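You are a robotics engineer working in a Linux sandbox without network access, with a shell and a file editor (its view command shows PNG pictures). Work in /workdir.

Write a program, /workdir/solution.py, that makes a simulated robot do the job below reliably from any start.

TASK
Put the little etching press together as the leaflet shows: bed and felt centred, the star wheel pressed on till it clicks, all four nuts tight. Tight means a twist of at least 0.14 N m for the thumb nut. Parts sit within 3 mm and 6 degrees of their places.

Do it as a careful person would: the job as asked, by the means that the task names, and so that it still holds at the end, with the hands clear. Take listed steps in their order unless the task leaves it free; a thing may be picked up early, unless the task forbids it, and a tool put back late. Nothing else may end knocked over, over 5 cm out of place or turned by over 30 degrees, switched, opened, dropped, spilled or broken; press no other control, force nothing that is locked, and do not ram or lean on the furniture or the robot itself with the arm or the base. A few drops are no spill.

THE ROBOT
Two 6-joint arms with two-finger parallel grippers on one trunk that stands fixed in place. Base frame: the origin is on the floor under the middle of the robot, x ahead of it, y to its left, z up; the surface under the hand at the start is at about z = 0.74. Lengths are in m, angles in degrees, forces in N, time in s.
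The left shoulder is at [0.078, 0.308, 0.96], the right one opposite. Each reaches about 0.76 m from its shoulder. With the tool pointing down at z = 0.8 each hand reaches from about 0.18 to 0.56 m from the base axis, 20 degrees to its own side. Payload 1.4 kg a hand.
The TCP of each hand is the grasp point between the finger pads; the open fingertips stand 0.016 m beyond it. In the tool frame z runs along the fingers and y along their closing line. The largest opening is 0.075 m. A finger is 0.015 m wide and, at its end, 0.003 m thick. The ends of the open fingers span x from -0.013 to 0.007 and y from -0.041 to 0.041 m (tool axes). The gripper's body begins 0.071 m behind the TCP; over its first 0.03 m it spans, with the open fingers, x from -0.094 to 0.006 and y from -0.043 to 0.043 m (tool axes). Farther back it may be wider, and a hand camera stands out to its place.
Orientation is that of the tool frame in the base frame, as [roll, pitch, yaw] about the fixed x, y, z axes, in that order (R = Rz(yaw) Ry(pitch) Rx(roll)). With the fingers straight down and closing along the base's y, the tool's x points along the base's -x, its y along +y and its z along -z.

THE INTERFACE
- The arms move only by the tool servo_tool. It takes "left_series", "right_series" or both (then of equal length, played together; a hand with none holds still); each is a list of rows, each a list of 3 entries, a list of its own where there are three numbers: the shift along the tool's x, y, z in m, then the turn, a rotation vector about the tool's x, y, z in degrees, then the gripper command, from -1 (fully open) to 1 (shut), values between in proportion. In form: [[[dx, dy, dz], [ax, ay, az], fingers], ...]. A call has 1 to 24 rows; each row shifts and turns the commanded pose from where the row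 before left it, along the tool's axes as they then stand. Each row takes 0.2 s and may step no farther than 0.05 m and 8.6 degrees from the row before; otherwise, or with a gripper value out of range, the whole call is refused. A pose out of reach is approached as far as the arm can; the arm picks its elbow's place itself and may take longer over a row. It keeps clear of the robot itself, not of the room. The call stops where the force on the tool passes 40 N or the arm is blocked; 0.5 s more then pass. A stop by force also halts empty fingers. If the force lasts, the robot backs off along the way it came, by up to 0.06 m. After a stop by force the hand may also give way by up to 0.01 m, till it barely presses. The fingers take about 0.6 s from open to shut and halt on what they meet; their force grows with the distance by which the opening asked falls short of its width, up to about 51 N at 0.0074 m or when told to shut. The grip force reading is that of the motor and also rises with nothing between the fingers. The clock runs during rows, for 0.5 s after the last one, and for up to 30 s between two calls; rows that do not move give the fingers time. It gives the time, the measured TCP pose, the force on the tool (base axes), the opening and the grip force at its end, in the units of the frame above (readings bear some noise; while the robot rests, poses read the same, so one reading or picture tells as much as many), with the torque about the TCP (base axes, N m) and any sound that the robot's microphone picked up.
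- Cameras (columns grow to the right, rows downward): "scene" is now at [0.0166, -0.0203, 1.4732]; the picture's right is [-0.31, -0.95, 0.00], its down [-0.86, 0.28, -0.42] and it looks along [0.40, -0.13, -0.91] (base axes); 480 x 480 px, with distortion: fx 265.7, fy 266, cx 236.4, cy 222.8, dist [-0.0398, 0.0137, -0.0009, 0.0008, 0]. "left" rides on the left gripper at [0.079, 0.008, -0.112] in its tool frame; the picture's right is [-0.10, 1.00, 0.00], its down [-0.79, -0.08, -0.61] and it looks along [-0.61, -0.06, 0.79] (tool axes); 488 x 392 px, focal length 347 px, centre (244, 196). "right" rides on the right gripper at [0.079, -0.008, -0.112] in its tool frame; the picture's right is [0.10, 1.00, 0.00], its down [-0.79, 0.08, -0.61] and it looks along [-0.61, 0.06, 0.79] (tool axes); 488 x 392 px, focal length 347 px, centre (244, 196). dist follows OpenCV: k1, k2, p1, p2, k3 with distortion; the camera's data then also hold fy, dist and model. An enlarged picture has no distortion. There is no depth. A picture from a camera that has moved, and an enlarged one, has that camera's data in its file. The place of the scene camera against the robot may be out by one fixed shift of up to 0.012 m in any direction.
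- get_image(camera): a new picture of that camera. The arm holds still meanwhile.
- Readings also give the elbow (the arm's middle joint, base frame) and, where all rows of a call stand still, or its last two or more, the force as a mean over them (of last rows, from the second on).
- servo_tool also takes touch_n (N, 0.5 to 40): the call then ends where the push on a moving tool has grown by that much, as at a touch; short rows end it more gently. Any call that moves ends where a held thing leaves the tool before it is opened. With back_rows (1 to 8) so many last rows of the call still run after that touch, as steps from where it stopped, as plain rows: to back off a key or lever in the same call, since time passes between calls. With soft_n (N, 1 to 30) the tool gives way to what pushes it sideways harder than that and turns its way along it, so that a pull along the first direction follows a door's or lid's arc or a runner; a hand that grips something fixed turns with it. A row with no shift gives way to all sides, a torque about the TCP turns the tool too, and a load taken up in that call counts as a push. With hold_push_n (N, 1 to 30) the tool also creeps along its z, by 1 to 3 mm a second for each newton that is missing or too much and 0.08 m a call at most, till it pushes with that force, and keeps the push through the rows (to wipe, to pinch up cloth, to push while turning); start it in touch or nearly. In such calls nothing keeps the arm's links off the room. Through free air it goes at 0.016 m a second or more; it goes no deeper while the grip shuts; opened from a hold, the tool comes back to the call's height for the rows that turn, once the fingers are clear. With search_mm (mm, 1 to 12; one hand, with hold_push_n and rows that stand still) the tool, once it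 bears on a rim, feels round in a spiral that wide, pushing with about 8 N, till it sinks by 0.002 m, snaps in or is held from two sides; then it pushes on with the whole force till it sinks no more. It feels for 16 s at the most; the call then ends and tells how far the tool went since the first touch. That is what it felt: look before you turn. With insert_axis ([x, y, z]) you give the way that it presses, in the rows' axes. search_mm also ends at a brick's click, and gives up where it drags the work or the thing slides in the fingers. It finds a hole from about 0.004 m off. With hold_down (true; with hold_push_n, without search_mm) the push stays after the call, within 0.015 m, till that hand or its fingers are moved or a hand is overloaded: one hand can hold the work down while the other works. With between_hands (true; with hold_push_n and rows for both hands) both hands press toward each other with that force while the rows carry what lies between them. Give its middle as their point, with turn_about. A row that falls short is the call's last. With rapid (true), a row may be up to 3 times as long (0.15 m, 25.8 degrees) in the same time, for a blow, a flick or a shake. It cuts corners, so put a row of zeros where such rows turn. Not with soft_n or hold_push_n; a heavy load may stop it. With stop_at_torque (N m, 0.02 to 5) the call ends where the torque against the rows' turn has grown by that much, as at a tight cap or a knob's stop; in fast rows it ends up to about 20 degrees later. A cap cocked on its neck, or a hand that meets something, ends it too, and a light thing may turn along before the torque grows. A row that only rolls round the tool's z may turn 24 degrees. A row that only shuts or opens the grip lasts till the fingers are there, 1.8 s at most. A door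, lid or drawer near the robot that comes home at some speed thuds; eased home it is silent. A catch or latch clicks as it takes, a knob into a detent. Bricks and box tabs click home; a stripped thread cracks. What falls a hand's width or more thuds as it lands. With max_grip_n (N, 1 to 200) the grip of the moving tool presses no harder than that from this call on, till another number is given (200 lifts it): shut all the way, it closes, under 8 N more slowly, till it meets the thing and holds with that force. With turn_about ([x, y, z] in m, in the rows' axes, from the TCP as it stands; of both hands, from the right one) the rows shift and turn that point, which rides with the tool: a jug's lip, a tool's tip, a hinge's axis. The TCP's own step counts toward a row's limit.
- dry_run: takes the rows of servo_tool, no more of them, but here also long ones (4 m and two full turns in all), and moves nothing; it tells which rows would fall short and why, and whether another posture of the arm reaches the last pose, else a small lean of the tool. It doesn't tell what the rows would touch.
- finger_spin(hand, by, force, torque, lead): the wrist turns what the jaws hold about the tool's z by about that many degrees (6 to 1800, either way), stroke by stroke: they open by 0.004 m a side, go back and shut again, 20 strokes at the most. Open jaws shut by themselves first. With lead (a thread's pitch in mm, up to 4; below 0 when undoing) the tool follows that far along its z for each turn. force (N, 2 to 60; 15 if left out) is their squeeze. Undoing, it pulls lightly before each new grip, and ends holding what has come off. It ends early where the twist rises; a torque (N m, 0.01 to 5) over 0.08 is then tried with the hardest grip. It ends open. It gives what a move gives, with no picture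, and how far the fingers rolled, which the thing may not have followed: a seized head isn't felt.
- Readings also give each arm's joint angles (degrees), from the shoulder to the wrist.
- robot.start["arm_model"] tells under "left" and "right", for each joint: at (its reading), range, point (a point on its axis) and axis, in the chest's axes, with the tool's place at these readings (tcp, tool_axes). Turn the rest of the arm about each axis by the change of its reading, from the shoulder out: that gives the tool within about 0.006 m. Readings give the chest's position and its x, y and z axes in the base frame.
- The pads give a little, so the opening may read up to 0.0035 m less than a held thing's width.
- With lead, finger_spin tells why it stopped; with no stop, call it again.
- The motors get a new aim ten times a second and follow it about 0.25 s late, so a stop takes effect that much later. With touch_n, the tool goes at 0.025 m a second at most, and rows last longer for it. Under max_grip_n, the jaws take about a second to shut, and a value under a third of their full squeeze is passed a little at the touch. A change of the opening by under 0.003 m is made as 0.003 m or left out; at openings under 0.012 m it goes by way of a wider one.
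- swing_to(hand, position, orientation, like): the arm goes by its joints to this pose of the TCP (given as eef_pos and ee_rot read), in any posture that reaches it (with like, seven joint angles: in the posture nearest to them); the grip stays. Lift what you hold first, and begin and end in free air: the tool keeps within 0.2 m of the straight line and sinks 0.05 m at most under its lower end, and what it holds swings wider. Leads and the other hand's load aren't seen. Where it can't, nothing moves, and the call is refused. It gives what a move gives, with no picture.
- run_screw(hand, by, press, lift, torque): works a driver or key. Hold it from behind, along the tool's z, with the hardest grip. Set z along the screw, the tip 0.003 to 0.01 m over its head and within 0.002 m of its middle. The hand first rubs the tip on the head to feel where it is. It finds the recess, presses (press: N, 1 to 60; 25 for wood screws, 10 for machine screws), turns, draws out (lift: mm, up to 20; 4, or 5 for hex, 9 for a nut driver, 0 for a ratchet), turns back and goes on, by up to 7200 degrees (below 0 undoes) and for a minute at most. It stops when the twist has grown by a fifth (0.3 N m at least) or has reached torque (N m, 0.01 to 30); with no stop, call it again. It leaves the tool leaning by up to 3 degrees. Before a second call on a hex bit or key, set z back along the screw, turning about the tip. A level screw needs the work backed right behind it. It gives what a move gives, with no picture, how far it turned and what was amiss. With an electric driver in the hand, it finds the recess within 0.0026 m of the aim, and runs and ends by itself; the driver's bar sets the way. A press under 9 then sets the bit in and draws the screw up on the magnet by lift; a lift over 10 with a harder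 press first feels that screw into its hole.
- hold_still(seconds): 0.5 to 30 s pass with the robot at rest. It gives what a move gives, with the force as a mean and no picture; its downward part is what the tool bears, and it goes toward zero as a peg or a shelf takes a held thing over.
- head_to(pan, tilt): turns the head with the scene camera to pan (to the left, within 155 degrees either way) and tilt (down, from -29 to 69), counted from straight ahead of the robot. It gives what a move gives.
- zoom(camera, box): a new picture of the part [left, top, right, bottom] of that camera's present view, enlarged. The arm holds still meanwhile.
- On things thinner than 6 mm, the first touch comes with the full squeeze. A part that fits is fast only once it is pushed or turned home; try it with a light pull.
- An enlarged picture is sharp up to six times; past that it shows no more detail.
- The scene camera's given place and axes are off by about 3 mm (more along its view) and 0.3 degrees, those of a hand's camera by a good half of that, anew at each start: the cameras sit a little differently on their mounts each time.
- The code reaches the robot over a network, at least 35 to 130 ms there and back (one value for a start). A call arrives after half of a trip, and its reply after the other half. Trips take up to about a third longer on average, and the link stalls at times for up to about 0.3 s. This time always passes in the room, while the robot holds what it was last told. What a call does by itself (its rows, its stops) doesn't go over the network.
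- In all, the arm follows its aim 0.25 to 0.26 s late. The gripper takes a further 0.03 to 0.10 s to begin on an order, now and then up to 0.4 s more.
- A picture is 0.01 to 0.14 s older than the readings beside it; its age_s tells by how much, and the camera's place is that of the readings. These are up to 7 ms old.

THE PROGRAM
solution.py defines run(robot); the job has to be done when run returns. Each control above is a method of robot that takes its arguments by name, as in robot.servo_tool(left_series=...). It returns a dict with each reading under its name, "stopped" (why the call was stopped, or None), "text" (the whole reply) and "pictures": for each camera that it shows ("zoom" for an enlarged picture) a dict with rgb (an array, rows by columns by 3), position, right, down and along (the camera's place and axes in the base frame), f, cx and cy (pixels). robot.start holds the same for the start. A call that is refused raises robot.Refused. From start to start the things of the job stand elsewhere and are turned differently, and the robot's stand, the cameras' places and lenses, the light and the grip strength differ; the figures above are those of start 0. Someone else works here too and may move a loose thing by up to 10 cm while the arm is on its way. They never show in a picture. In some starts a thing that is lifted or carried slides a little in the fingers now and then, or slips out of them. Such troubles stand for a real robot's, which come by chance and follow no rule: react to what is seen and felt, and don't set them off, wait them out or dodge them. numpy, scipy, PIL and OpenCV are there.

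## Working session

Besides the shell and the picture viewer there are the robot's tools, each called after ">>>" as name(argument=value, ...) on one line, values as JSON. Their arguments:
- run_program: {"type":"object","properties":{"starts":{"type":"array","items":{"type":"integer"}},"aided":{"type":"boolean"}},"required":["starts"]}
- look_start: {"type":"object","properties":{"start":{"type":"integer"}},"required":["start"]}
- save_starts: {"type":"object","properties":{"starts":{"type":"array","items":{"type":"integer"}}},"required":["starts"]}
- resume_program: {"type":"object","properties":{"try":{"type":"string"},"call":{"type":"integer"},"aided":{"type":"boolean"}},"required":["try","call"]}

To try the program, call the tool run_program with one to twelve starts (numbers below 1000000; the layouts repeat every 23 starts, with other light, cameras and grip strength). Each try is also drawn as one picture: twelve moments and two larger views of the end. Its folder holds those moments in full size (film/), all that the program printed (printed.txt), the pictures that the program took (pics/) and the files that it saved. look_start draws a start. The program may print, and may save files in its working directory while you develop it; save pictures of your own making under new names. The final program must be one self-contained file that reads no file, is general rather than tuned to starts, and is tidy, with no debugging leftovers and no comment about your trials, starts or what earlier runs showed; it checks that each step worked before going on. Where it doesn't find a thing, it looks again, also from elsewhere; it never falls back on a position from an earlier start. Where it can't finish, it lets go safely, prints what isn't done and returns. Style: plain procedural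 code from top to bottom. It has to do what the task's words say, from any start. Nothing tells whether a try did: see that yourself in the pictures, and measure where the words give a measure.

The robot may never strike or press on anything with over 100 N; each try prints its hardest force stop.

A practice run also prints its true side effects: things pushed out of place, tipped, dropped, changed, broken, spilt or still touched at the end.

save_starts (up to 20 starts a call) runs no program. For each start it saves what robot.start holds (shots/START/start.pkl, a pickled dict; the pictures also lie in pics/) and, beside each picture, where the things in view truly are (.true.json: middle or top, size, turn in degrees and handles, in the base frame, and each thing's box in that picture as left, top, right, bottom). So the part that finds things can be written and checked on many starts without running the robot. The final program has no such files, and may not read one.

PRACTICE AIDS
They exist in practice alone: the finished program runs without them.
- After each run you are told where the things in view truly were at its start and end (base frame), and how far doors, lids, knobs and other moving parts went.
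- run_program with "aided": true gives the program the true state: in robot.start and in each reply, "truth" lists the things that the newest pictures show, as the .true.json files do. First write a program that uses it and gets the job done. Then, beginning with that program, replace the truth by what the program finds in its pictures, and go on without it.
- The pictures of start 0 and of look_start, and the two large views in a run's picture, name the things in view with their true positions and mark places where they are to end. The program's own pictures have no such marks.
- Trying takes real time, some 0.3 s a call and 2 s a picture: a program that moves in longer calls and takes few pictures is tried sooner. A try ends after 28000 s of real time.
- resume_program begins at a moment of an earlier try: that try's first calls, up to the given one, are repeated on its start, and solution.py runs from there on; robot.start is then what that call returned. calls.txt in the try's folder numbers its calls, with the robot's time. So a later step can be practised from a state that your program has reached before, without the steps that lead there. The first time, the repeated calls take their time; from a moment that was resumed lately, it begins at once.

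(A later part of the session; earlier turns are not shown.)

```bash
cd /workdir; cat src/70*.py src/72*.py
```

```text
# ---------------------------------------------------------------- choosing grasps

# How far out from its seat a part first meets the press, and how far out it may be let go.
ENTRY = dict(cheek=139, guide=13, drive=85, bed=55, felt=45, top=40, block=19, bridge=18, nut=8, wheel=13)
DROPS = dict(drive=(0, 18, 22, 26, 30, 34, 38), top=(0, 3, 6), felt=(0, 2, 4), bed=(0, 2), block=(0, 3, 6), guide=(0, 3, 6), nut=(9,))
ROLLERS = ('guide', 'top', 'drive')
CAMERA_AND_WRIST = np.array([[90, 0, -128.], [-44, 0, -195]])
SKEWS = np.array([(0, 0), (8, 0), (-8, 0), (0, 8), (0, -8), (7, 7), (7, -7), (-7, 7), (-7, -7), (16, 0), (-16, 0)])


def sites(kind):
    """Where a part may be pinched, but for its symmetries: the middle, the closing line, the width and a cost."""
    if kind == 'base':
        return [([78, y * s, z], axis, width, 0) for s in SIGNS for z in (48, 56)
                for y, axis, width in ((35, Y, 9.8), (35, X, 17), (39, X, 17))]
    if kind == 'cheek':
        return [([22.75, 0, z], X, 32.5, 0) for z in (104, 98)] + [([18, 0, z], Y, 16, 2) for z in (100, 60)]
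    if kind in ROLLERS:
        return [([0, y, 0], X, 14 if kind == 'guide' else 30, abs(y) / 10)
                for y in dict(guide=(0, 8, 19), top=(0, 8), drive=(0, 8, -8))[kind]]
    if kind == 'wheel':
        return [([0, 0, z], unit([1, 1, 0]), 22, abs(z - 26) / 3) for z in (28, 26)]
    if kind in ('bed', 'felt'):
        half = SHAPES[kind].high
        return [([x, 0, 0], Y, 2 * half[1], x / 30) for x in (0, 50, 56, 62, 75, 88) if x < half[0] - 7]
    if kind == 'bridge':
        return [([x, 0, z], Y, 16, x / 8 + z / 2) for x in (0, 12) for z in (0, 2)] + [([0, y, 0], Z, 10, 1) for y in (0, 4)]
    if kind == 'block':
        return [([x, 0, z], Y, 23, x / 4 + abs(z - 6) / 6) for x in (0, 4) for z in (9, 5, 0)] + \
            [([0, y, z], X, 20, 2) for y in (0, 9) for z in (10, 5, 0)] + [([0, 0, 0], Z, 28, 1)]
    return [([0, 0, z], turn(Z, 15)[:3, 0], 23.2, abs(z - 2) / 3) for z in (2, 4)]


@functools.cache
def grasps(kind):
    """The poses of the tool in a part's frame with which it can be held, with their depths, widths and costs."""
    found = []
    for centre, axis, width, cost in sites(kind):
        a = across(axis)[0]
        around = frame(np.array(centre, float), a, axis, np.cross(a, axis)) @ turn(Y, np.arange(0, 360, 10))
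        around = np.concatenate([around, around @ turn(Z, 180)])
        around = around[around[:, 2, 2] < 0] if kind in ROLLERS else around
        for depth, shallowness in ((15, 6), (12, 1.2), (8, 0), (2, 0.2)):
            tools = around @ shift([0.4 * (16 - depth) - 1, 0, -depth])
            free = apart(gripper_shape(round(width + 6)), tools, SHAPES[kind], np.eye(4), 3) > 1.8
            found += [(tool, depth, width, cost + shallowness) for tool in tools[free]]
    return Record(**dict(zip(('poses', 'depths', 'widths', 'costs'), map(np.array, zip(*found)))))


def symmetries(kind, fine=False):
    """All turns of a part that leave it as it is; with fine, all after which it sits in its seat just as well."""
    if kind in ROLLERS:
        spins = turn(Y, np.arange(0, 360, 10))
        return spins if kind == 'drive' else np.concatenate([spins, turn(Z, 180) @ spins])
    if kind == 'nut' or kind == 'wheel' and fine:
        return turn(Z, np.arange(0, 360, 15 if fine else 30))
    return twins(kind, np.eye(4), None)


def way_out(kind):
    """The direction in which a part comes off the press, in the base's frame."""
    return -Y if kind == 'wheel' else Z


def reach_cost(arm, tools, moves=()):
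    """A cost for tool poses (infinite if they are out of reach) that also have to be reached after the moves."""
    lean = angle_between(tools[..., :3, 2], -Z)
    margin = np.zeros(lean.shape)
    near = lean < 80
    for move in [0 * Z, *moves]:
        if near.any():
            moved = shift(np.broadcast_to(move, lean.shape + (3,))[near]) @ tools[near]
            now = np.minimum(leeway(arm, moved), gap(TRUNK, apply(moved, CAMERA_AND_WRIST), 55.).min(-1) - 36)
            margin[near] = np.where(margin[near] > 0, np.minimum(margin[near], now), now)
            near = margin > 2
    return np.where(near, 0.03 * (16 - margin).clip(0) ** 2 + (lean / 35) ** 2, np.inf)


def room_cost(tools, widths, things, moves):
    """A cost for how near the open gripper comes to things at these poses and after the moves."""
    cost = np.zeros(len(tools))
    for width in np.unique(widths.round()):
        some = np.flatnonzero(widths.round() == width)
        shape = gripper_shape(int(min(width + 7, WIDEST)))
        room = clearance(shape, tools[some], things, 7)
        for move in moves:
            free = room > 1
            room[free] = np.minimum(room[free], clearance(shape, shift(move) @ tools[some[free]], things, 7))
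        cost[some] = np.where(room > 1, 0.25 * (7 - room) ** 2, np.inf)
    return cost


def fingertips(tools, widths):
    """The corners of the open fingers' ends."""
    return np.stack([spot(tools, [x, 0, 16]) + s * (np.asarray(widths)[..., None] / 2 + 5) * tools[..., :3, 1]
                     for x in (-5, 7) for s in SIGNS])


def ground_cost(tools, widths):
    """A cost for how near the fingertips come to the ground, and to where they have met something unseen."""
    tips = fingertips(tools, widths)
    room = (tips[..., 2] - ground(tips)).min(0)
    bumps = sum(3 * np.exp(-(norm(tips - bump) / 9) ** 2).sum(0) for bump in world.bumps)
    return np.where(room > 0.8, 0.25 * (7 - room).clip(0) ** 2 + bumps, np.inf)


def cheapest(costs, count):
    """The indices of so many of the least finite costs."""
    order = np.argsort(costs, axis=None, kind='stable')[:count]
    return order[np.isfinite(costs.flat[order])]


def picks(arm, part, T, costs, enough=12):
    """The best ways to take a part that lies at T, with these costs for its grasps; skewed ones if need be."""
    options, things, found = grasps(part.kind), obstacles(arm, [part]), []
    usable = np.flatnonzero(np.isfinite(costs))
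    pivots = shift(options.depths[usable, None] * Z)
    for skews in (SKEWS[:1], SKEWS[1:] if part.kind not in ROLLERS + ('base', 'cheek') else SKEWS[:0]):
        if not len(usable) or not len(skews) or found and min(pick.own for pick in found) < 9:
            break
        square = symmetries(part.kind)[:, None] @ options.poses[usable]
        holds = square @ pivots @ turn(np.c_[skews[:, 0], 0 * skews[:, 0], skews[:, 1]])[:, None, None] @ inverse(pivots)
        skew, _, which = np.indices(holds.shape[:3]).reshape(3, -1)
        holds, square = holds.reshape(-1, 4, 4), np.broadcast_to(square, holds.shape).reshape(-1, 4, 4)
        widths = options.widths[usable[which]] + norm(skews[skew]) / 2
        own = reach_cost(arm, T @ holds, [30 * Z]) + norm(skews[skew]) / 3
        rough = own + costs[usable[which]] + ground_cost(T @ holds, widths)
        count = len(found)
        for batch in np.array_split(cheapest(rough, 1200), 12):
            room = room_cost(T @ holds[batch], widths[batch], things, [15 * Z, 35 * Z])
            for i, extra in zip(batch, room):
                if extra < np.inf and apart(gripper_shape(round(widths[i] + 6)), shift(np.arange(0, 91, 6)[:, None] * Z)
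                                            @ T @ holds[i], part.shape, T, 3).min() > 0.8:
                    found.append(Record(cost=own[i] + costs[usable[which[i]]] + extra, own=own[i] + extra, arm=arm,
                                        index=usable[which[i]], hold=holds[i], square=square[i], span=widths[i],
                                        width=options.widths[usable[which[i]]]))
            if len(found) >= count + enough:
                break
    return sorted(found, key=lambda pick: pick.cost)


def entry_cost(kind, tools, widths, things, out):
    """The costs of the room that the gripper has on its way to these poses at a seat, and the heights to let go at."""
    costs, drops = np.full(len(tools), np.inf), np.zeros(len(tools))
    todo = np.arange(len(tools))
    for drop in DROPS.get(kind, [0]):
        moves = [(ENTRY[kind] + 15 - drop) * share * out for share in (0.3, 0.65, 1)]
        cost = room_cost(shift(drop * out) @ tools[todo], widths[todo], things, moves) + drop / 3
        better = cost < costs[todo]
        costs[todo[better]], drops[todo[better]] = cost[better], drop
        todo = todo[costs[todo] > drop / 3 + 2]
    return costs, drops


@functools.cache
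def ways(kind, number):
    """The poses of the tool in the base's frame that bring a part to a seat, with their grasps and costs."""
    B, options = shift((TABLE + FEET) * Z), grasps(kind)
    order = list(SEATS)
    things = [(SHAPES['base'], B), (make_shape([box(-400, 400, -400, 400, 0, BOARD + 6)], 400), shift(TABLE * Z))]
    things += [(SWEPT_WHEEL if other_kind == 'wheel' else SHAPES[other_kind], B @ seat)
               for other_kind in order[:order.index(kind) + 1] for i, seat in enumerate(SEATS[other_kind])
               if (other_kind, i) != (kind, number)]
    tools = (SEATS[kind][number] @ symmetries(kind, True))[:, None] @ options.poses
    steep = tools[..., 2, 2] < -dict(nut=0.76, wheel=0.4).get(kind, 0.55)
    tools, index = tools[steep], np.nonzero(steep)[1]
    costs = entry_cost(kind, B @ tools, options.widths[index], things, way_out(kind))[0]
    good = np.isfinite(costs)
    return Record(tools=tools[good], index=index[good], costs=costs[good])


def about_rod(tools, angle):
    """Poses of the tool at a nut, in the base's frame, turned clockwise about the nut's rod."""
    rods = shift(np.sign(spot(tools)) * [*RODS[0], 0])
    return rods @ turn(Z, -np.asarray(angle)) @ inverse(rods) @ tools


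def push_lead(arm, u, B):
    """By how many degrees for each newton the joints' aims have to lead, to push the wheel along its shaft."""
    hub, way = spot(B, spot(SEATS['wheel'][0])), B[..., :3, 1]
    torques = [(np.cross(hub - spot(T), way) * (T[..., :3, :3] @ axis)).sum(-1) for T, axis in zip(links(arm, u), JOINT_AXES)]
    return np.stack(torques, -1) / 1000 / STIFFNESS


def work_cost(arm, kind, B, tools, stroke=60):
    """A cost for reaching these poses of the tool at a seat, with the base at B, and for pushing or turning there."""
    out = (B[..., :3, :3] @ way_out(kind)) * (ENTRY[kind] + 12)
    if kind == 'nut':
        return sum(reach_cost(arm, B @ about_rod(tools, stroke * share), [out]) for share in (0, 0.5, 1))
    costs = reach_cost(arm, B @ tools, [out])
    near = np.isfinite(costs)
    if kind == 'wheel' and near.any():
        u = solve(arm, (B @ tools)[near])
        lead = 32 * push_lead(arm, u, np.broadcast_to(B, near.shape + (4, 4))[near])
        costs[near] += (norm(lead) / 12) ** 2 + (3 - leeway(arm, forward(arm, u + lead))).clip(0)
    return costs


def seat_costs(arm, kind, number, B):
    """For each grasp, the cost of taking a part to a seat with it."""
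    way, costs = ways(kind, number), np.full(len(grasps(kind).costs), np.inf)
    np.minimum.at(costs, way.index, way.costs + work_cost(arm, kind, B, way.tools))
    return costs + grasps(kind).costs + (brace_costs(other(arm), B).min() if kind == 'wheel' else 0)


def seat_plan(arm, part, number, hold, width):
    """The best turn in its seat for a part that is held so, and the height to let go at; or None."""
    B, seats = where(world.base), SEATS[part.kind][number] @ symmetries(part.kind, True)
    costs = work_cost(arm, part.kind, B, seats @ hold)
    near = cheapest(costs, 40)
    room, drops = entry_cost(part.kind, B @ seats[near] @ hold, np.full(len(near), width), obstacles(arm, [part]),
                             B[:3, :3] @ way_out(part.kind))
    for i in cheapest(costs[near] + room, 1):
        return Record(seat=seats[near[i]], drop=drops[i], cost=costs[near[i]] + room[i])


def direct_picks(part, number, T):
    """The ways to take a part from the pose T straight to a seat, the best first."""
    found = [pick for arm in world.arms for pick in picks(arm, part, T, seat_costs(arm, part.kind, number, where(world.base)))]
    return sorted(found, key=lambda pick: pick.cost)


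# With the fingers a little open, the second hand holds the press down by a cheek.
BRACE_OPENING = 22


@functools.cache
def braces():
    """The poses of the tool, in the base's frame, that hold the press down, and their costs."""
    y, lean, heading = np.array(list(itertools.product((-38, 38), (0, 10, 20, 30), (90, 270)))).T
    tools = shift(y[:, None] * Y + 124 * Z) @ turn(X, -lean) @ pointing(heading) @ shift([-1, 0, -16])
    return tools, lean / 15 + (y > 0)


def brace_costs(arm, B):
    tools, costs = braces()
    return (reach_cost(arm, B[..., None, :, :] @ tools, [40 * Z]) + costs).clip(max=25)


# ---------------------------------------------------------------- choosing where the base stands and where to put things down

def stands_safely(poses, margin):
    return inside_table(apply(poses, np.array([[x, y, 0] for x in (98, -98) for y in (46, -46)]))).min(-1) > margin


def base_room(poses, things, wheel):
    """The clearance of the base at these poses, with its wheel if asked, from the things."""
    room = np.full(len(poses), 20.0)
    for shape, T in things:
        room = np.minimum(room, apart(FOOTPRINTS[wheel], poses, shape, T, 20))
    return room


def stances():
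    """Poses for the base on the bare table: for each heading and side, the nearest that is safe and two behind it."""
    centre, fixed = spot(where(world.base)), [(body.shape, body.T) for body in world.boards + world.fixtures]
    found = []
    for yaw in range(0, 360, 15):
        for y in np.arange(-180, 181, 20) + centre[1].round(-1):
            row = shift([[x, y, TABLE + FEET] for x in range(260, 620, 6)]) @ turn(Z, yaw)
            found += list(row[stands_safely(row, 7)][:11:5])
    found = np.array(found)
    return found[base_room(found, fixed, False) > 8]


def stance_costs(kind, number, poses):
    """The cost of bringing a loose part of a kind to a seat, for each of these poses of the base."""
    options, way = grasps(kind), ways(kind, number)
    best = np.full(len(poses), np.inf)
    for arm in world.arms:
        lying_at = [where(part) for part in parts_of(kind) if part.found and not part.seated]
        takes = [reach_cost(arm, (T @ symmetries(kind))[:, None] @ options.poses, [30 * Z]).min(0) for T in lying_at]
        regrasp = dict(cheek=25, wheel=32, drive=16, top=14).get(kind, 8)
        costs = way.costs + (options.costs + np.mean(np.minimum(takes or [np.zeros(len(options.costs))], regrasp), axis=0))[way.index]
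        order = cheapest(costs, len(costs))
        some = order[np.unique((way.tools[order, :3, :3] * 3).round().reshape(-1, 9), axis=0, return_index=True)[1]]
        total = (costs[some] + work_cost(arm, kind, poses[:, None], way.tools[some])).min(1)
        best = np.minimum(best, total + (brace_costs(other(arm), poses).min(1) if kind == 'wheel' else 0))
    if list(SEATS).index(kind) >= list(SEATS).index('wheel'):
        best[base_room(poses, [(body.shape, body.T) for body in world.boards + world.fixtures], True) < 6] = np.inf
    return best.clip(max=200) + (45 - inside_table(spot(poses, spot(SEATS[kind][number]))).clip(max=45)) / 20


def mounted():
    return [part for part in world.parts if part.seated]


def open_seats(kind):
    return [number for number in range(len(SEATS[kind])) if number not in [part.number for part in parts_of(kind) if part.seated]]


@functools.cache
def handles():
    """The grasps on the posts of the bare base: their poses, widths, costs and corners (0 to 3)."""
    options, B = grasps('base'), shift((TABLE + FEET) * Z)
    steep = np.flatnonzero((options.poses[:, 2, 2] < -0.45) & (options.costs < 1))
    poses = (symmetries('base')[:, None] @ options.poses[steep]).reshape(-1, 4, 4)
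    widths, costs = np.tile(options.widths[steep], 2), np.tile(options.costs[steep], 2)
    costs = costs + room_cost(B @ poses, widths, [(SHAPES['base'], B)], [15 * Z, 35 * Z, 70 * Z])
    good = costs < 8
    return Record(poses=poses[good], widths=widths[good], costs=costs[good], corners=(poses[good, :2, 3] > 0) @ [2, 1])


def yaw_of(T):
    return np.arctan2(T[..., 1, 0], T[..., 0, 0]) / RAD


def carry_costs(poses):
    """For each two of these poses of the base, the cost of carrying it between them by two opposite posts."""
    options = handles()
    left, right = (reach_cost(arm, poses[:, None] @ options.poses, [25 * Z]) + options.costs for arm in world.arms)

    def at_both(costs):
        return np.array([np.maximum(costs, row).min(1, initial=np.inf) for row in costs])

    reach = np.min([at_both(left[:, options.corners == k]) + at_both(right[:, options.corners == 3 - k]) for k in range(4)], axis=0)
    turned = np.abs((yaw_of(poses)[:, None] - yaw_of(poses) + 180) % 360 - 180)
    return np.where(turned < 106, 14 + reach / 2 + turned / 40 + norm(spot(poses)[:, None] - spot(poses)) / 100, np.inf)


def job_costs(poses):
    """The cost of the whole job for each of these poses of the base."""
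    return sum(stance_costs(kind, number, poses) for kind in SEATS for number in range(len(SEATS[kind])))


def better_stances(places, costs):
    """Poses to carry the base to next, on its way to the best of the places; none if it may as well stay."""
    here = flat(where(world.base))[None]
    poses, costs = np.concatenate([here, places]), np.r_[job_costs(here), costs]
    hops = carry_costs(poses)
    hops[0], hops[:, 0] = hops[0].clip(max=45), np.inf
    to_go = (shortest_path(hops) + costs).min(1)
    better = cheapest(hops[0] + to_go, 12)
    return poses[better[to_go[better] < to_go[0]]] if to_go[0] < costs[0] else []


def free_places(part, shunned):
    """Poses in which a part can be put down on open, level ground, clear of the shunned shapes too."""
    things = [(body.shape, where(body)) for body in world.parts + world.fixtures if body is not part and body.found]
    things += shunned + world.racks
    spots = np.array(list(itertools.product(range(240, 600, 12), range(-620, 621, 12), [TABLE + BOARD + 3])), float)
    reach = np.min([norm((spots - SHOULDER * [1, side, 1])[:, :2]) for side in SIGNS], axis=0)
    spots = spots[(reach > 230) & (reach < 500) & (inside_table(spots) > 40)]
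    room = np.min([gap(shape, apply(inverse(T), spots), 90) for shape, T in things], axis=0)
    yaws = turn(Z, np.arange(0, 360, 30) if part.kind != 'nut' else [0])
    ways_to_lie = [(rest, yaws if rest[2, 2] ** 2 > 0.9 else turn(Z, np.arange(0, 360, 30))) for rest in rests(part.kind)]
    turns = np.concatenate([spins @ rest for rest, spins in ways_to_lie[:dict(nut=3, block=4, bridge=2).get(part.kind, 1)]])
    turns = turns @ shift(-(part.shape.low + part.shape.high) / 2)
    found, spacing = [], np.full(len(spots), np.inf)
    for i in np.argsort(-room.clip(max=70) - inside_table(spots).clip(max=70) / 3):
        if room[i] > 30 and spacing[i] > 40 and len(found) < 40:
            poses = grounded(part.shape, shift(spots[i]) @ turns)
            rim = apply(poses, part.shape.corners * 1.1 + 4 * np.sign(part.shape.corners))
            level = (np.ptp(ground(rim), axis=1) == 0) & (inside_table(rim).min(1) > 15)
            if level.any():
                poses = poses[level]
                found.append(poses[np.min([apart(part.shape, poses, shape, T, 20) for shape, T in things], axis=0) > 16])
                spacing = np.minimum(spacing, norm(spots - spots[i]))
    return np.concatenate(found + [np.zeros((0, 4, 4))])


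def lying_costs(arm, kind, places, index):
    """The costs of reaching the grasps with these indices on a part at each of the places."""
    options = grasps(kind)
    tools = places[:, None, None] @ symmetries(kind)[:, None] @ options.poses[index]
    return (reach_cost(arm, tools, [30 * Z]) + ground_cost(tools, options.widths[index])).min(1)


def onward_costs(part, places, B):
    """The cost of getting a part from each of the places to a seat, with the base at B."""
    best = 40 + angle_between(places[:, :3, 2], Z) / 5 * (part.kind not in ROLLERS)
    for arm in world.arms:
        costs = np.min([seat_costs(arm, part.kind, number, B) for number in open_seats(part.kind)], axis=0)
        depths = grasps(part.kind).depths
        index = np.concatenate([cheapest(np.where(depths == depth, costs, np.inf), 12) for depth in np.unique(depths)])
        if len(index):
            best = np.minimum(best, (costs[index] + lying_costs(arm, part.kind, places, index)).min(1))
    return best


def place_plan(arm, part, hold, width, places, onward):
    """The best of the places to put down a part that is held so (with a cost); or None."""
    poses = (places[:, None] @ symmetries(part.kind)).reshape(-1, 4, 4)
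    costs = np.repeat(onward, len(poses) // len(places)) + reach_cost(arm, poses @ hold, [30 * Z])
    near = cheapest(costs + ground_cost(poses @ hold, width), 60)
    total = costs[near] + room_cost(poses[near] @ hold, np.full(len(near), width), obstacles(arm, [part]), [30 * Z])
    for i in cheapest(total, 1):
        return Record(T=poses[near[i]], cost=total[i])


def detour_picks(part, places, onward):
    """The ways to take a part to one of the places, the best first."""
    options, found = grasps(part.kind), []
    for arm in world.arms:
        near = reach_cost(arm, (where(part) @ symmetries(part.kind))[:, None] @ options.poses).min(0)
        index = cheapest(np.minimum(near, 30) + options.costs, 4000 // len(symmetries(part.kind)))
        costs = np.full(len(options.costs), np.inf)
        for some in np.array_split(cheapest(onward + np.arange(len(onward)) % 7 / 7, 150), 10):
            totals = onward[some, None] + lying_costs(arm, part.kind, places[some], index)
            costs[index] = np.minimum(costs[index], totals.min(0, initial=np.inf))
        found += picks(arm, part, where(part), costs + options.costs)
    return sorted(found, key=lambda pick: pick.cost)
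```

```bash
cd /workdir; cat src/75*.py src/80*.py
```

```text
# ---------------------------------------------------------------- taking and letting go

SQUEEZE = dict(felt=6, nut=25)


def lifted(T, height):
    return shift(height * Z) @ T


def use(arm):
    """Get the other arm out of the way."""
    if not other(arm).load:
        park(other(arm))


def hover_above(arm, tool, opening):
    """The lowest pose over a pose of the tool in which it, and what it holds, keeps well clear of everything."""
    poses, things = lifted(tool, np.arange(20, 176, 5)[:, None]), obstacles(arm)
    room = clearance(gripper_shape(round(opening)), poses, things, 12)
    if arm.load:
        room = np.minimum(room, clearance(arm.load.shape, poses @ arm.load.T, things, 12))
    return poses[np.where(leeway(arm, poses) > 1, room, -99).argmax()]


def opening_for(arm, tool, width):
    """How wide to open at a pose of the tool, so as to be about as far from the part as from what is next to it."""
    openings = np.minimum(width + np.array([6, 8, 11, 14, 18]), WIDEST).round().astype(int)
    things = obstacles(arm)
    rooms = [min(apart(gripper_shape(w), tool[None], shape, T, 9)[0] for shape, T in things) for w in openings]
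    return openings[np.argmax(rooms)]


def note_bump(pick):
    """Remember where the fingertips were when a grasp failed."""
    world.bumps += list(fingertips(pick.arm.tool, pick.span).reshape(2, 2, 3).mean(0))


def reach_for(part, pick):
    """Bring the open fingers round a part; False if it is not where it was expected."""
    arm, planned = pick.arm, where(part)

    def target():
        return (where(part) if part is world.base else nearest_twin(part.kind, where(part), planned)) @ pick.hold

    use(arm)
    opening = opening_for(arm, target(), pick.span)
    set_fingers(arm, opening)
    travel(arm, hover_above(arm, target(), opening))
    if part is not world.base:
        loosen(part, six((2, 1), (1, 2)))
    if not look(arm.camera, [part]):
        part.found = part.seated
        return False
    if not alike(part.kind, where(part), planned, 14, 12) or leeway(arm, target()) < 0:
        return False
    poses = shift(np.arange(8, spot(arm.tool)[2] - spot(target())[2] + 9, 2.)[:, None] * Z) @ target()
    room = clearance(gripper_shape(round(pick.width - 4)), poses, [(part.shape, where(part))], 5)
    over = 8 + 2 * (np.flatnonzero(room < 4).max(initial=-1) + 1)
    run_up = plan_run_up(arm, target(), Z)
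    slide(arm, lifted(target(), over + 14))
    arrive(arm, lifted(target(), over + 4), run_up)
    look(arm.camera, [part])
    for _ in range(3):
        if arrive(arm, lifted(target(), over - 2), run_up) < 1:
            break
    if feel_toward(arm, target(), 3):
        note_bump(pick)
        slide(arm, lifted(arm.tool, over))
        loosen(part, six((3, 1), (2, 5)))
        return False
    steer(arm, target(), 1.8, 1)
    pick.closing = (target() @ inverse(pick.hold) @ pick.square)[:3, 1]
    pick.middle = spot(target() @ inverse(pick.hold) @ pick.square, PINCH)
    return True


def grip(part, pick):
    """Take hold of a part; False if that did not work."""
    arm = pick.arm
    if not reach_for(part, pick):
        return False
    opening = arm.opening
    set_fingers(arm, 0, max_grip_n=SQUEEZE.get(part.kind, 200))
    if not -7 < arm.opening - pick.width < 3:
        note_bump(pick)
        set_fingers(arm, opening)
        slide(arm, hover_above(arm, arm.tool, opening))
        loosen(part, six((5, 1), (3, 10)))
        return False
    attach(part, arm)
    arm.load, arm.width, arm.gripped = part, pick.width, arm.opening
    if part is not world.base:
        middle = spot(inverse(arm.tool), pick.middle)
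        part.T = shift(middle * [1, 0, 1]) @ turn(swing(arm.tool[:3, :3].T @ pick.closing, Y)) @ shift(-middle) @ part.T
    loosen(part, np.array([0.8, 1.2, 0.8, 2, 2, 2]))
    return True


def let_go(arm, onto, spare=8):
    """Open the fingers a little; the part stays on the base or (None) in the room."""
    part, arm.load = arm.load, None
    attach(part, onto)
    loosen(part, six(1.5, 2))
    set_fingers(arm, min(arm.width + spare, WIDEST))


def withdraw(arm):
    """Take a hand up until it is well clear; empty fingers first go back along themselves where that is freer."""
    steps = np.arange(3, 31, 3)[:, None]
    up, back = (room_along(arm, solve(arm, shift(steps * way) @ arm.tool), 3, False).min() for way in (Z, -arm.tool[:3, 2]))
    if back > up + 1 and not arm.load:
        slide(arm, arm.tool @ shift(-25 * Z), 8)
    slide(arm, hover_above(arm, lifted(arm.tool, 10), arm.opening), 6 if arm.load else 8)


def take(part, pick):
    """Grip a part, lift it and see how it sits in the fingers; False if that did not work."""
    if not grip(part, pick):
        return False
    part.source = where(part)
    withdraw(pick.arm)
    unsettle(pick.arm)
    look(pick.arm.camera, [part])
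    return True


def put_down(arm, T):
    """Set the load down on the table or a board, at about the pose T."""
    part = arm.load
    travel(arm, lifted(T, 25) @ inverse(part.T))
    look(arm.camera, [part])
    T = nearest_twin(part.kind, T, where(part))
    slide(arm, lifted(T, 8) @ inverse(part.T))
    feel_toward(arm, lifted(T, -4) @ inverse(part.T), 2)
    let_go(arm, None)
    withdraw(arm)
    restart(part, lying(part.kind, where(part))[0], six((4, 2), (2, 6)))
    part.found = bool(look(arm.camera, [part]))


def shunned_by_base():
    """The room round the base, as shapes and poses, in which nothing is to be put down."""
    return [(make_shape([box(-135, 135, -125, 85, 0, 150)], 50), where(world.base))]


def set_aside(part, shunned, B, most=np.inf):
    """Try to move a loose part to a free place from which it can best be taken to the base at B.

    False if there is no way to do so that costs less than most.
    """
    places = free_places(part, shunned)
    onward = onward_costs(part, places, B)
    for pick in detour_picks(part, places, onward)[:8]:
        if pick.cost < most and place_plan(pick.arm, part, pick.square, pick.width, places, onward):
            if take(part, pick):
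                put_away(pick.arm, places, onward)
            return True
    return False


def put_away(arm, places, onward):
    """Put the load down at the best of the places, or else where it came from."""
    plan = place_plan(arm, arm.load, inverse(arm.load.T), arm.width, places, onward)
    put_down(arm, plan.T if plan else arm.load.source)


def stow(arm):
    """Put the load down where it can best be taken up again."""
    places = free_places(arm.load, shunned_by_base())
    put_away(arm, places, onward_costs(arm.load, places, where(world.base)))


def loose_parts():
    return [part for part in world.parts[1:] if part.found and part.on is None]


def take_costs(part, places):
    """The cost of reaching a part at each of the places, whatever lies around it."""
    index = np.arange(len(grasps(part.kind).costs))
    return np.min([lying_costs(arm, part.kind, places, index).min(1) for arm in world.arms], axis=0)


def hooks(part):
    """Ways to swing an end of a long, flat part nearer with the shut fingers behind it, in the part's frame."""
    T, half, found = where(part), part.shape.high, []
    up = np.sign(T[2, 2])
    depth = min(6.5, spot(T)[2] + half[2] - ground(spot(T)[None])[0] - 1.5)
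    others = [(neighbour.shape, where(neighbour)) for neighbour in world.parts if neighbour.found and neighbour is not part]
    for end, side, angle in itertools.product(SIGNS, SIGNS, (15, 25, 35, 45)):
        pivot = shift(-0.55 * end * half[0] * X)
        swings = pivot @ turn(Z, -end * side * np.linspace(0, angle, angle // 2)) @ inverse(pivot)
        after = T @ swings[-1:]
        nearer = spot(T)[0] - spot(after[0])[0]
        cost = min(onward_costs(part, after, where(world.base))[0], 20 + take_costs(part, after)[0]) + angle / 8 - nearer / 20
        cost += sum((4 - apart(part.shape, T @ swings, shape, A, 4)).max() / 2 for shape, A in others)
        for arm, lean in itertools.product(world.arms, range(10, 51, 10)):
            tip = [end * (half[0] - 14), side * (half[1] + 2.5 + depth * np.tan(lean * RAD)), up * (half[2] - depth)]
            tools = swings @ shift(tip) @ turn(X, 90 - 90 * up) @ pointing(90 * side * up, lean) @ shift([-7, 0, -16])
            reach = reach_cost(arm, T @ tools, [25 * Z]).max()
            if nearer > 0 and reach < np.inf and clearance(gripper_shape(0), T @ tools[::2], obstacles(arm, [part])).min() > 1:
                found.append(Record(arm=arm, tools=tools, swing=swings[-1], cost=cost + reach + lean / 20))
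    return found


def draw_nearer(part):
    """Try to swing a flat part that is out of reach toward the robot; False if there is no way."""
    far = part.kind in RAISED and take_costs(part, where(part)[None])[0] > 4
    hook = min(hooks(part) if far else [], key=lambda hook: hook.cost, default=None)
    if hook is None:
        return False
    arm, planned = hook.arm, where(part)
    use(arm)
    set_fingers(arm, 0, max_grip_n=15)
    travel(arm, lifted(planned @ hook.tools[0], 25))
    for height in (14, 8):
        loosen(part, six((2, 1), (1, 2)))
        part.found = bool(look(arm.camera, [part]))
        if not part.found or not alike(part.kind, where(part), planned, 14, 12):
            return True
        T = nearest_twin(part.kind, where(part), planned)
        steer(arm, lifted(T @ hook.tools[0], height))
    feel_toward(arm, T @ hook.tools[0], 3)
    follow(arm, T @ hook.tools[1:], touch_n=14)
    withdraw(arm)
    restart(part, T @ hook.swing, six(10, 10))
    part.found = False
    return True


def get_at(part, shunned, B):
    """Set a part aside; if it cannot be taken, first draw it nearer or take away what lies next to it."""
    def distance(neighbour):
        return apart(neighbour.shape, where(neighbour)[None], part.shape, where(part), 70)[0]

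    if part.kind in RAISED and (set_aside(part, shunned, B, 45) or draw_nearer(part)) or set_aside(part, shunned, B):
        return
    around = (make_shape([rod(-60 * Z, 60 * Z, part.shape.radius + 60)], 50), shift(spot(where(part))))
    for neighbour in sorted(loose_parts(), key=distance):
        if neighbour is not part and distance(neighbour) < 70 and set_aside(neighbour, shunned + [around], B):
            return
    part.found = False
    raise Trouble(f'no way to take the {part.kind}')


# ---------------------------------------------------------------- moving the base

CARRY_HEIGHT = 24


def flat(T):
    """The pose of the base on the table that is nearest to T."""
    return shift([*spot(T)[:2], TABLE + FEET]) @ turn(Z, yaw_of(T))


def straight_path(goal):
    here = flat(where(world.base))
    step = between(here, goal)
    return nudge(here, step * np.linspace(0, 1, int(max(norm(step[:3]) / 8, abs(step[5]) / 3)) + 3)[:, None])


def blockers(poses, wheel=False):
    """The loose parts that lie in the way of the base, with its wheel if asked, at any of these poses."""
    return [part for part in loose_parts() if base_room(poses, [(part.shape, where(part))], wheel).min() < 8]


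def post_picks(arm, corner, path):
    """The best ways for an arm to hold a post all along a path of the base."""
    options, found = handles(), []
    some = np.flatnonzero(options.corners == corner)
    tools = path[:, None] @ options.poses[some]
    costs = options.costs[some] + reach_cost(arm, tools, [(CARRY_HEIGHT + 8) * Z]).max(0)
    things = obstacles(arm, [world.base])
    for i in cheapest(costs, 12):
        hold, width = options.poses[some[i]], options.widths[some[i]]
        passes = np.concatenate([tools[[0, -1], i], lifted(tools[:, i], CARRY_HEIGHT)])
        if clearance(gripper_shape(round(width + 10)), passes, things).min() > 8:
            found.append(Record(arm=arm, hold=hold, square=hold, width=width, span=width, cost=costs[i]))
    return found


def hands_apart(left, right, path):
    """The least distance between the two arms while they carry the base along a path."""
    room = 30.0
    for B in path[[0, len(path) // 2, -1]]:
        first, second = ([(gripper_shape(round(pick.width + 10)), B @ pick.hold)] + limbs(pick.arm, solve(pick.arm, B @ pick.hold))
                         for pick in (left, right))
        room = min([room] + [clearance(shape, T[None], second, 30)[0] for shape, T in first])
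    return room


def carry_picks(path):
    """The grasps with which both hands carry the base along a path; or None."""
    pairs = [(left, right) for corner in range(4) for left, right in
             itertools.product(post_picks(world.arms[0], corner, path), post_picks(world.arms[1], 3 - corner, path))]
    for left, right in sorted(pairs, key=lambda pair: pair[0].cost + pair[1].cost)[:40]:
        if hands_apart(left, right, path) > 25:
            return [left, right]


def together(arms, holds, path, loaded=True):
    """Move the hands that hold the base along a path of it; unless they are to stay loaded, they end up slack."""
    aims, fade = [], np.linspace(1, 0, len(path))[1:, None]
    for arm, hold in zip(arms, holds):
        tools = nudge(path[1:] @ hold, fade * between(path[0] @ hold, arm.tool))
        lead = between(forward(arm, arm.read), arm.aim) * (1 + 0 * fade if loaded else fade)
        poses = nudge(aims_for(arm, solve(arm, tools)), lead)
        aims.append((arm, np.concatenate([poses, poses[-1:]])))
    return servo(aims)


def find_base(arm):
    """Look where the base has got to on the table."""
    base, expected = world.base, flat(where(world.base))
    restart(base, expected, six((6, 0.3), (0.05, 4)))
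    base.found = True
    if not look(arm.camera, [base]) or base.last.score < 0.66:
        for arm in world.arms:
            park(arm)
        base.found = False
        around = np.array(list(itertools.product(range(-200, 201, 25), range(-200, 201, 25), (0, 150))))
        search(panorama(spot(expected) + around), [base])
        if not base.found:
            raise Trouble('the base is not where it was left')
        base.T = nearest_twin('base', base.T, expected)
    look(world.scene, [base])


def haul(picks, path):
    """Carry the base along a path with two hands, or pull it with one."""
    arms = [pick.arm for pick in picks]
    try:
        if all(grip(world.base, pick) for pick in picks):
            holds = [inverse(path[0]) @ arm.tool for arm in arms]
            high = lifted(path, CARRY_HEIGHT if len(arms) == 2 else 8)
            together(arms, holds, nudge(path[0], between(path[0], high[0]) * np.linspace(0, 1, 8)[:, None]))
            together(arms, holds, high[[0] * 5])
            if not together(arms, holds, high):
                together(arms, holds, high[[-1] * 4])
            there = flat(arms[0].tool @ inverse(holds[0]))
            if norm(between(there, path[-1])[:2]) < 15:
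                there = path[-1]
            together(arms, holds, nudge(there, between(path[0], high[0]) * np.linspace(1, 0.15, 12)[:, None]), False)
    finally:
        holding = [arm for arm in arms if arm.load]
        for arm in holding:
            let_go(arm, None)
        for arm in holding:
            withdraw(arm)
    find_base(arms[-1])


def pull_nearer():
    """Pull the base some way by one post, to where both hands can take it; False if there is no such way."""
    here, options = flat(where(world.base)), []
    fixed = [(body.shape, body.T) for body in world.boards + world.fixtures]
    for corner, length in itertools.product(range(4), (50, 90)):
        path = straight_path(here @ shift(length * unit([(corner // 2 - 0.5) * 168, (corner % 2 - 0.5) * 73, 0])))
        gain = spot(here)[0] - spot(path[-1])[0]
        if gain > 10 and stands_safely(path[-1], 10) and base_room(path[2:], fixed, False).min() > 6:
            cost = min(carry_costs(path[-1:])[0, 0], 60) - gain / 20
            options += [(cost + pick.cost, pick, path) for arm in world.arms for pick in post_picks(arm, corner, path)]
    if options:
        _, pick, path = min(options, key=lambda option: option[0])
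        clear_and_haul([pick], path, path[2:])
    return bool(options)


def clear_and_haul(picks, path, swept):
    """Move the base along a path, unless a part that lies where it sweeps has to be set aside first."""
    for part in blockers(swept):
        return get_at(part, [(FOOTPRINTS[1], T) for T in path], path[-1])
    haul(picks, path)


def move_base(goals):
    """Move the base to the first of these poses that it can be carried to, or else nearer; False if it stays."""
    for goal in goals:
        path = straight_path(goal)
        picks = carry_picks(path)
        if picks:
            clear_and_haul(picks, path, np.concatenate([lifted(path, CARRY_HEIGHT - 4), path[-1:]]))
            return True
    return pull_nearer()


def place_base():
    """Bring the base to where the arms can best work on it."""
    places = stances()
    costs = job_costs(places)
    for _ in range(10):
        find_missing()
        goals = better_stances(places, costs)
        if not len(goals) or not move_base(goals):
            return
```

```bash
cd /workdir; cat src/85*.py
```

```text
# ---------------------------------------------------------------- bringing parts to their seats

LAYERS = ('bed', 'felt')


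def true_seat(kind, seat):
    """A seat, shifted sideways as far as the parts that form it are seen to be off their own places."""
    offsets = []
    for host in mounted():
        if (kind, host.kind) == ('felt', 'bed'):
            return shift((spot(host.T) - spot(host.T).clip(-1, 1)) * X) @ seat
        if (kind, host.kind) == ('wheel', 'drive'):
            offsets.append(spot(host.T, -70 * Y) - spot(SEATS['drive'][0], -70 * Y))
        elif kind in ('drive', 'top', 'block') and host.kind == 'cheek' and spot(host.T)[1] * spot(seat)[1] > -500:
            offsets.append(spot(host.T, 112 * Z) - spot(SEATS['cheek'][host.number], 112 * Z))
    return shift(np.mean(offsets or [0 * Z], axis=0).clip(-1.5, 1.5) * (way_out(kind) == 0)) @ seat


def seat_miss(part, seat):
    """The step from where a part is to its seat, in the base's axes."""
    T, seat = inverse(where(world.base)) @ where(part), true_seat(part.kind, seat)
    miss = between(nearest_twin(part.kind, T, seat), seat)
    if part.kind in ROLLERS + ('nut', 'wheel'):
        miss[5 if part.kind == 'nut' else 4] = 0
    return miss


def height_over(part, seat):
    return -seat_miss(part, seat)[:3] @ way_out(part.kind)


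def off_line(part, seat):
    """How far a part is to the side of the line along which it goes to its seat."""
    return norm(np.cross(seat_miss(part, seat)[:3], way_out(part.kind)))


def over_seat(arm, seat, height):
    """The pose of the tool that holds its load so far out from a seat."""
    kind = arm.load.kind
    return where(world.base) @ shift(height * way_out(kind)) @ true_seat(kind, seat) @ inverse(arm.load.T)


def measure(part, seat, cameras):
    """Look at a part, its seat and the press around that; say whether the part was seen."""
    points = np.concatenate([apply(T, part.shape.corners) for T in (where(part), where(world.base) @ seat)])
    kinds = ('cheek', 'drive', 'bridge') + LAYERS * (part.kind in LAYERS)
    near = [neighbour for neighbour in mounted() if neighbour is not part and neighbour.kind in kinds]
    return any([part in look(camera, [world.base] + near + [part], points, 25) for camera in cameras])


def best_view(arm, part):
    """A free pose of the tool from which its camera sees most of a part."""
    points, views = apply(where(part), part.shape.probes), []
    for aside, pitch in itertools.product((0, -45, 45), (-20, 5, 30)):
        try:
            tool = vantage(arm, points.mean(0), 200 + part.shape.radius, aside, pitch)
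        except Trouble:
            continue
        seen = in_sight(points, spot(tool @ arm.camera.T), [(shape, T, 0.5) for shape, T in obstacles(arm, [part])])
        views.append((seen.mean() - norm(spot(tool) - points.mean(0)) / 2000, tool))
    return max(views, key=lambda view: view[0])[1] if views else None


def second_look(arm, part, seat):
    """Have an empty hand look at a part and its seat from the side; say whether the part was seen."""
    tool = best_view(arm, part)
    if tool is None:
        return False
    travel(arm, tool)
    seen = measure(part, seat, [arm.camera])
    park(arm)
    return seen


def line_up(arm, seat, run_up, aside):
    """Bring the load, by sight, to just outside the press on its line to a seat, or so far aside of that."""
    part, height = arm.load, ENTRY[arm.load.kind] + 3.5
    if not run_up.count:
        arrive(arm, over_seat(arm, seat, height + 6), run_up)
        measure(part, seat, [arm.camera, world.scene])
    for attempt in range(5):
        arrive(arm, over_seat(arm, aside @ seat, height), run_up)
        if not attempt:
            measure(part, seat, [arm.camera, world.scene])
        if off_line(part, aside @ seat) < 0.6 + 0.15 * attempt and abs(height_over(part, seat) - height) < 2.5:
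            return


def push_in(arm, push, **options):
    """Push the load toward its seat with a force."""
    axis = arm.tool[:3, :3].T @ where(world.base)[:3, :3] @ -way_out(arm.load.kind)
    return servo([(arm, [arm.aim] * 10)], hold_push_n=push, insert_axis=axis.tolist(), **options)


def after_contact(arm, seat):
    """See how far out from its seat the load is, now that it may have been pushed about."""
    unsettle(arm)
    loosen(arm.load, six(0.3, 0.5))
    measure(arm.load, seat, [arm.camera, world.scene])
    return height_over(arm.load, seat)


def lower(arm, plan, aside, searching):
    """Move the load on until it is near enough to its seat to be let go; False if it gets stuck."""
    kind = arm.load.kind
    inside = max(ENTRY[kind] - 13, plan.drop or -2.5)
    stuck = feel_toward(arm, over_seat(arm, aside @ plan.seat, inside), 1.6)
    if not stuck and inside > (plan.drop or -2.5):
        stuck = feel_toward(arm, over_seat(arm, plan.seat, plan.drop or -2.5), 5, 14)
    reached = np.inf
    while (height := after_contact(arm, plan.seat)) > plan.drop + (2 if stuck else 3.5):
        if height > reached - 2:
            return False
        reached = height
        if stuck and (height > ENTRY[kind] - 5 or kind == 'block'):
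            if not searching:
                return False
            push_in(arm, 8, search_mm=7)
        stuck = feel_toward(arm, over_seat(arm, plan.seat, plan.drop or -2.5), 3, 14)
    return True


def lay_true(arm, plan):
    """Lift the bed or the felt a little and lay it down anew, until it is in the middle."""
    aside = np.zeros(3)
    for _ in range(4):
        if off_line(arm.load, plan.seat) < 1:
            return
        slide(arm, over_seat(arm, shift(aside) @ plan.seat, plan.drop + 10), 4)
        feel_toward(arm, over_seat(arm, shift(aside) @ plan.seat, plan.drop or -1), 3)
        after_contact(arm, plan.seat)
        aside += seat_miss(arm.load, plan.seat)[:3] * [0.6, 0.3, 0]


def insert(arm, plan):
    """Bring the load into its seat; after each failure, try again a little to another side."""
    part, entry, out = arm.load, ENTRY[arm.load.kind], way_out(arm.load.kind)
    travel(arm, over_seat(arm, plan.seat, entry + 18))
    measure(part, plan.seat, [arm.camera])
    run_up = plan_run_up(arm, arm.tool, where(world.base)[:3, :3] @ out)
    near, far = circle(0 * Z, out, 1.3, 5)[0][[0, 2, 4, 1, 3]], circle(0 * Z, out, 2.2, 6)[0][[0, 3, 1, 4, 2, 5]]
    for attempt, aside in enumerate(shift([0 * Z, 0 * Z, *near, 0 * Z, *far])):
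        if attempt in (1, 7):
            second_look(other(arm), part, plan.seat)
        line_up(arm, plan.seat, run_up, aside)
        if lower(arm, plan, aside, attempt >= dict(wheel=1, block=2).get(part.kind, 7)):
            return
        slide(arm, over_seat(arm, plan.seat, entry + 10), 5)
        unsettle(arm)
        run_up.count = 0
    raise Trouble(f'the {part.kind} does not go in')


def sits(part, number):
    """Whether a part is in a seat; a nut or the wheel may still have some way to go on its rod."""
    seat = SEATS[part.kind][number]
    miss, height = seat_miss(part, seat), height_over(part, seat)
    deep = abs(height) < 2.5 or 0 < height < dict(nut=12, wheel=7).get(part.kind, 0)
    return deep and off_line(part, seat) < 2.2 and norm(miss[3:]) < dict(bridge=9, nut=9, wheel=6).get(part.kind, 4)


def unseat(part):
    attach(part, None)
    part.seated, part.number, part.snug, part.tight = False, None, False, False


def release(arm, plan, number):
    """Let go of a part at its seat and check that it sits there."""
    part = arm.load
    let_go(arm, world.base)
    withdraw(arm)
    if part.kind == 'nut':
        plan.seat = shift(height_over(part, plan.seat) * Z) @ plan.seat
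    restart(part, where(world.base) @ plan.seat, six(1.5, 2), world.base)
    part.found = measure(part, plan.seat, [arm.camera, world.scene])
    if not part.found or not sits(part, number):
        part.found = second_look(arm, part, plan.seat)
    if not part.found or not sits(part, number):
        unseat(part)
        raise Trouble(f'the {part.kind} does not sit right')
    part.seated, part.number = True, number


def fetch(loose, number):
    """Take one of some loose parts such that it can go to a seat; return the arm and the plan, or None for now."""
    options = [(pick, part) for part in loose for pick in direct_picks(part, number, where(part))[:4]]
    for pick, part in sorted(options, key=lambda option: option[0].cost):
        if seat_plan(pick.arm, part, number, pick.square, pick.width):
            if not take(part, pick):
                return None
            plan = seat_plan(pick.arm, part, number, inverse(part.T), pick.width)
            return (pick.arm, plan) if plan else stow(pick.arm)
    get_at(loose[0], shunned_by_base(), where(world.base))


def advance(kind):
    """Do the next thing that brings a part of a kind nearer to its seat."""
    find_missing()
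    loose = [part for part in loose_parts() if part.kind == kind]
    if not loose:
        for part in parts_of(kind):
            part.sought = False
        raise Trouble(f'a {kind} is not to be found')
    for part, number in itertools.product(loose, open_seats(kind)):
        if sits(part, number):
            attach(part, world.base)
            part.seated, part.number = True, number
            return
    strays = blockers(where(world.base)[None], kind == 'wheel')
    if strays and strays[0].kind != kind:
        return get_at(strays[0], shunned_by_base(), where(world.base))
    number = open_seats(kind)[0]
    fetched = fetch(strays[:1] or loose, number)
    if fetched:
        arm, plan = fetched
        world.clicked &= kind != 'wheel'
        insert(arm, plan)
        if kind in LAYERS:
            lay_true(arm, plan)
        if kind == 'wheel':
            press_home(arm, plan.seat)
        if kind == 'nut':
            start_thread(arm)
        release(arm, plan, number)


def mount(kind):
    """Bring all parts of a kind to their seats."""
    for _ in range(5 * len(SEATS[kind]) + 5):
        if open_seats(kind):
            advance(kind)
    if open_seats(kind):
        raise Trouble(f'no headway with the {kind}')
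    if kind == 'wheel' and not world.clicked:
        press_again(parts_of('wheel')[0])
        if not world.clicked:
            raise Trouble('the wheel does not click')
```

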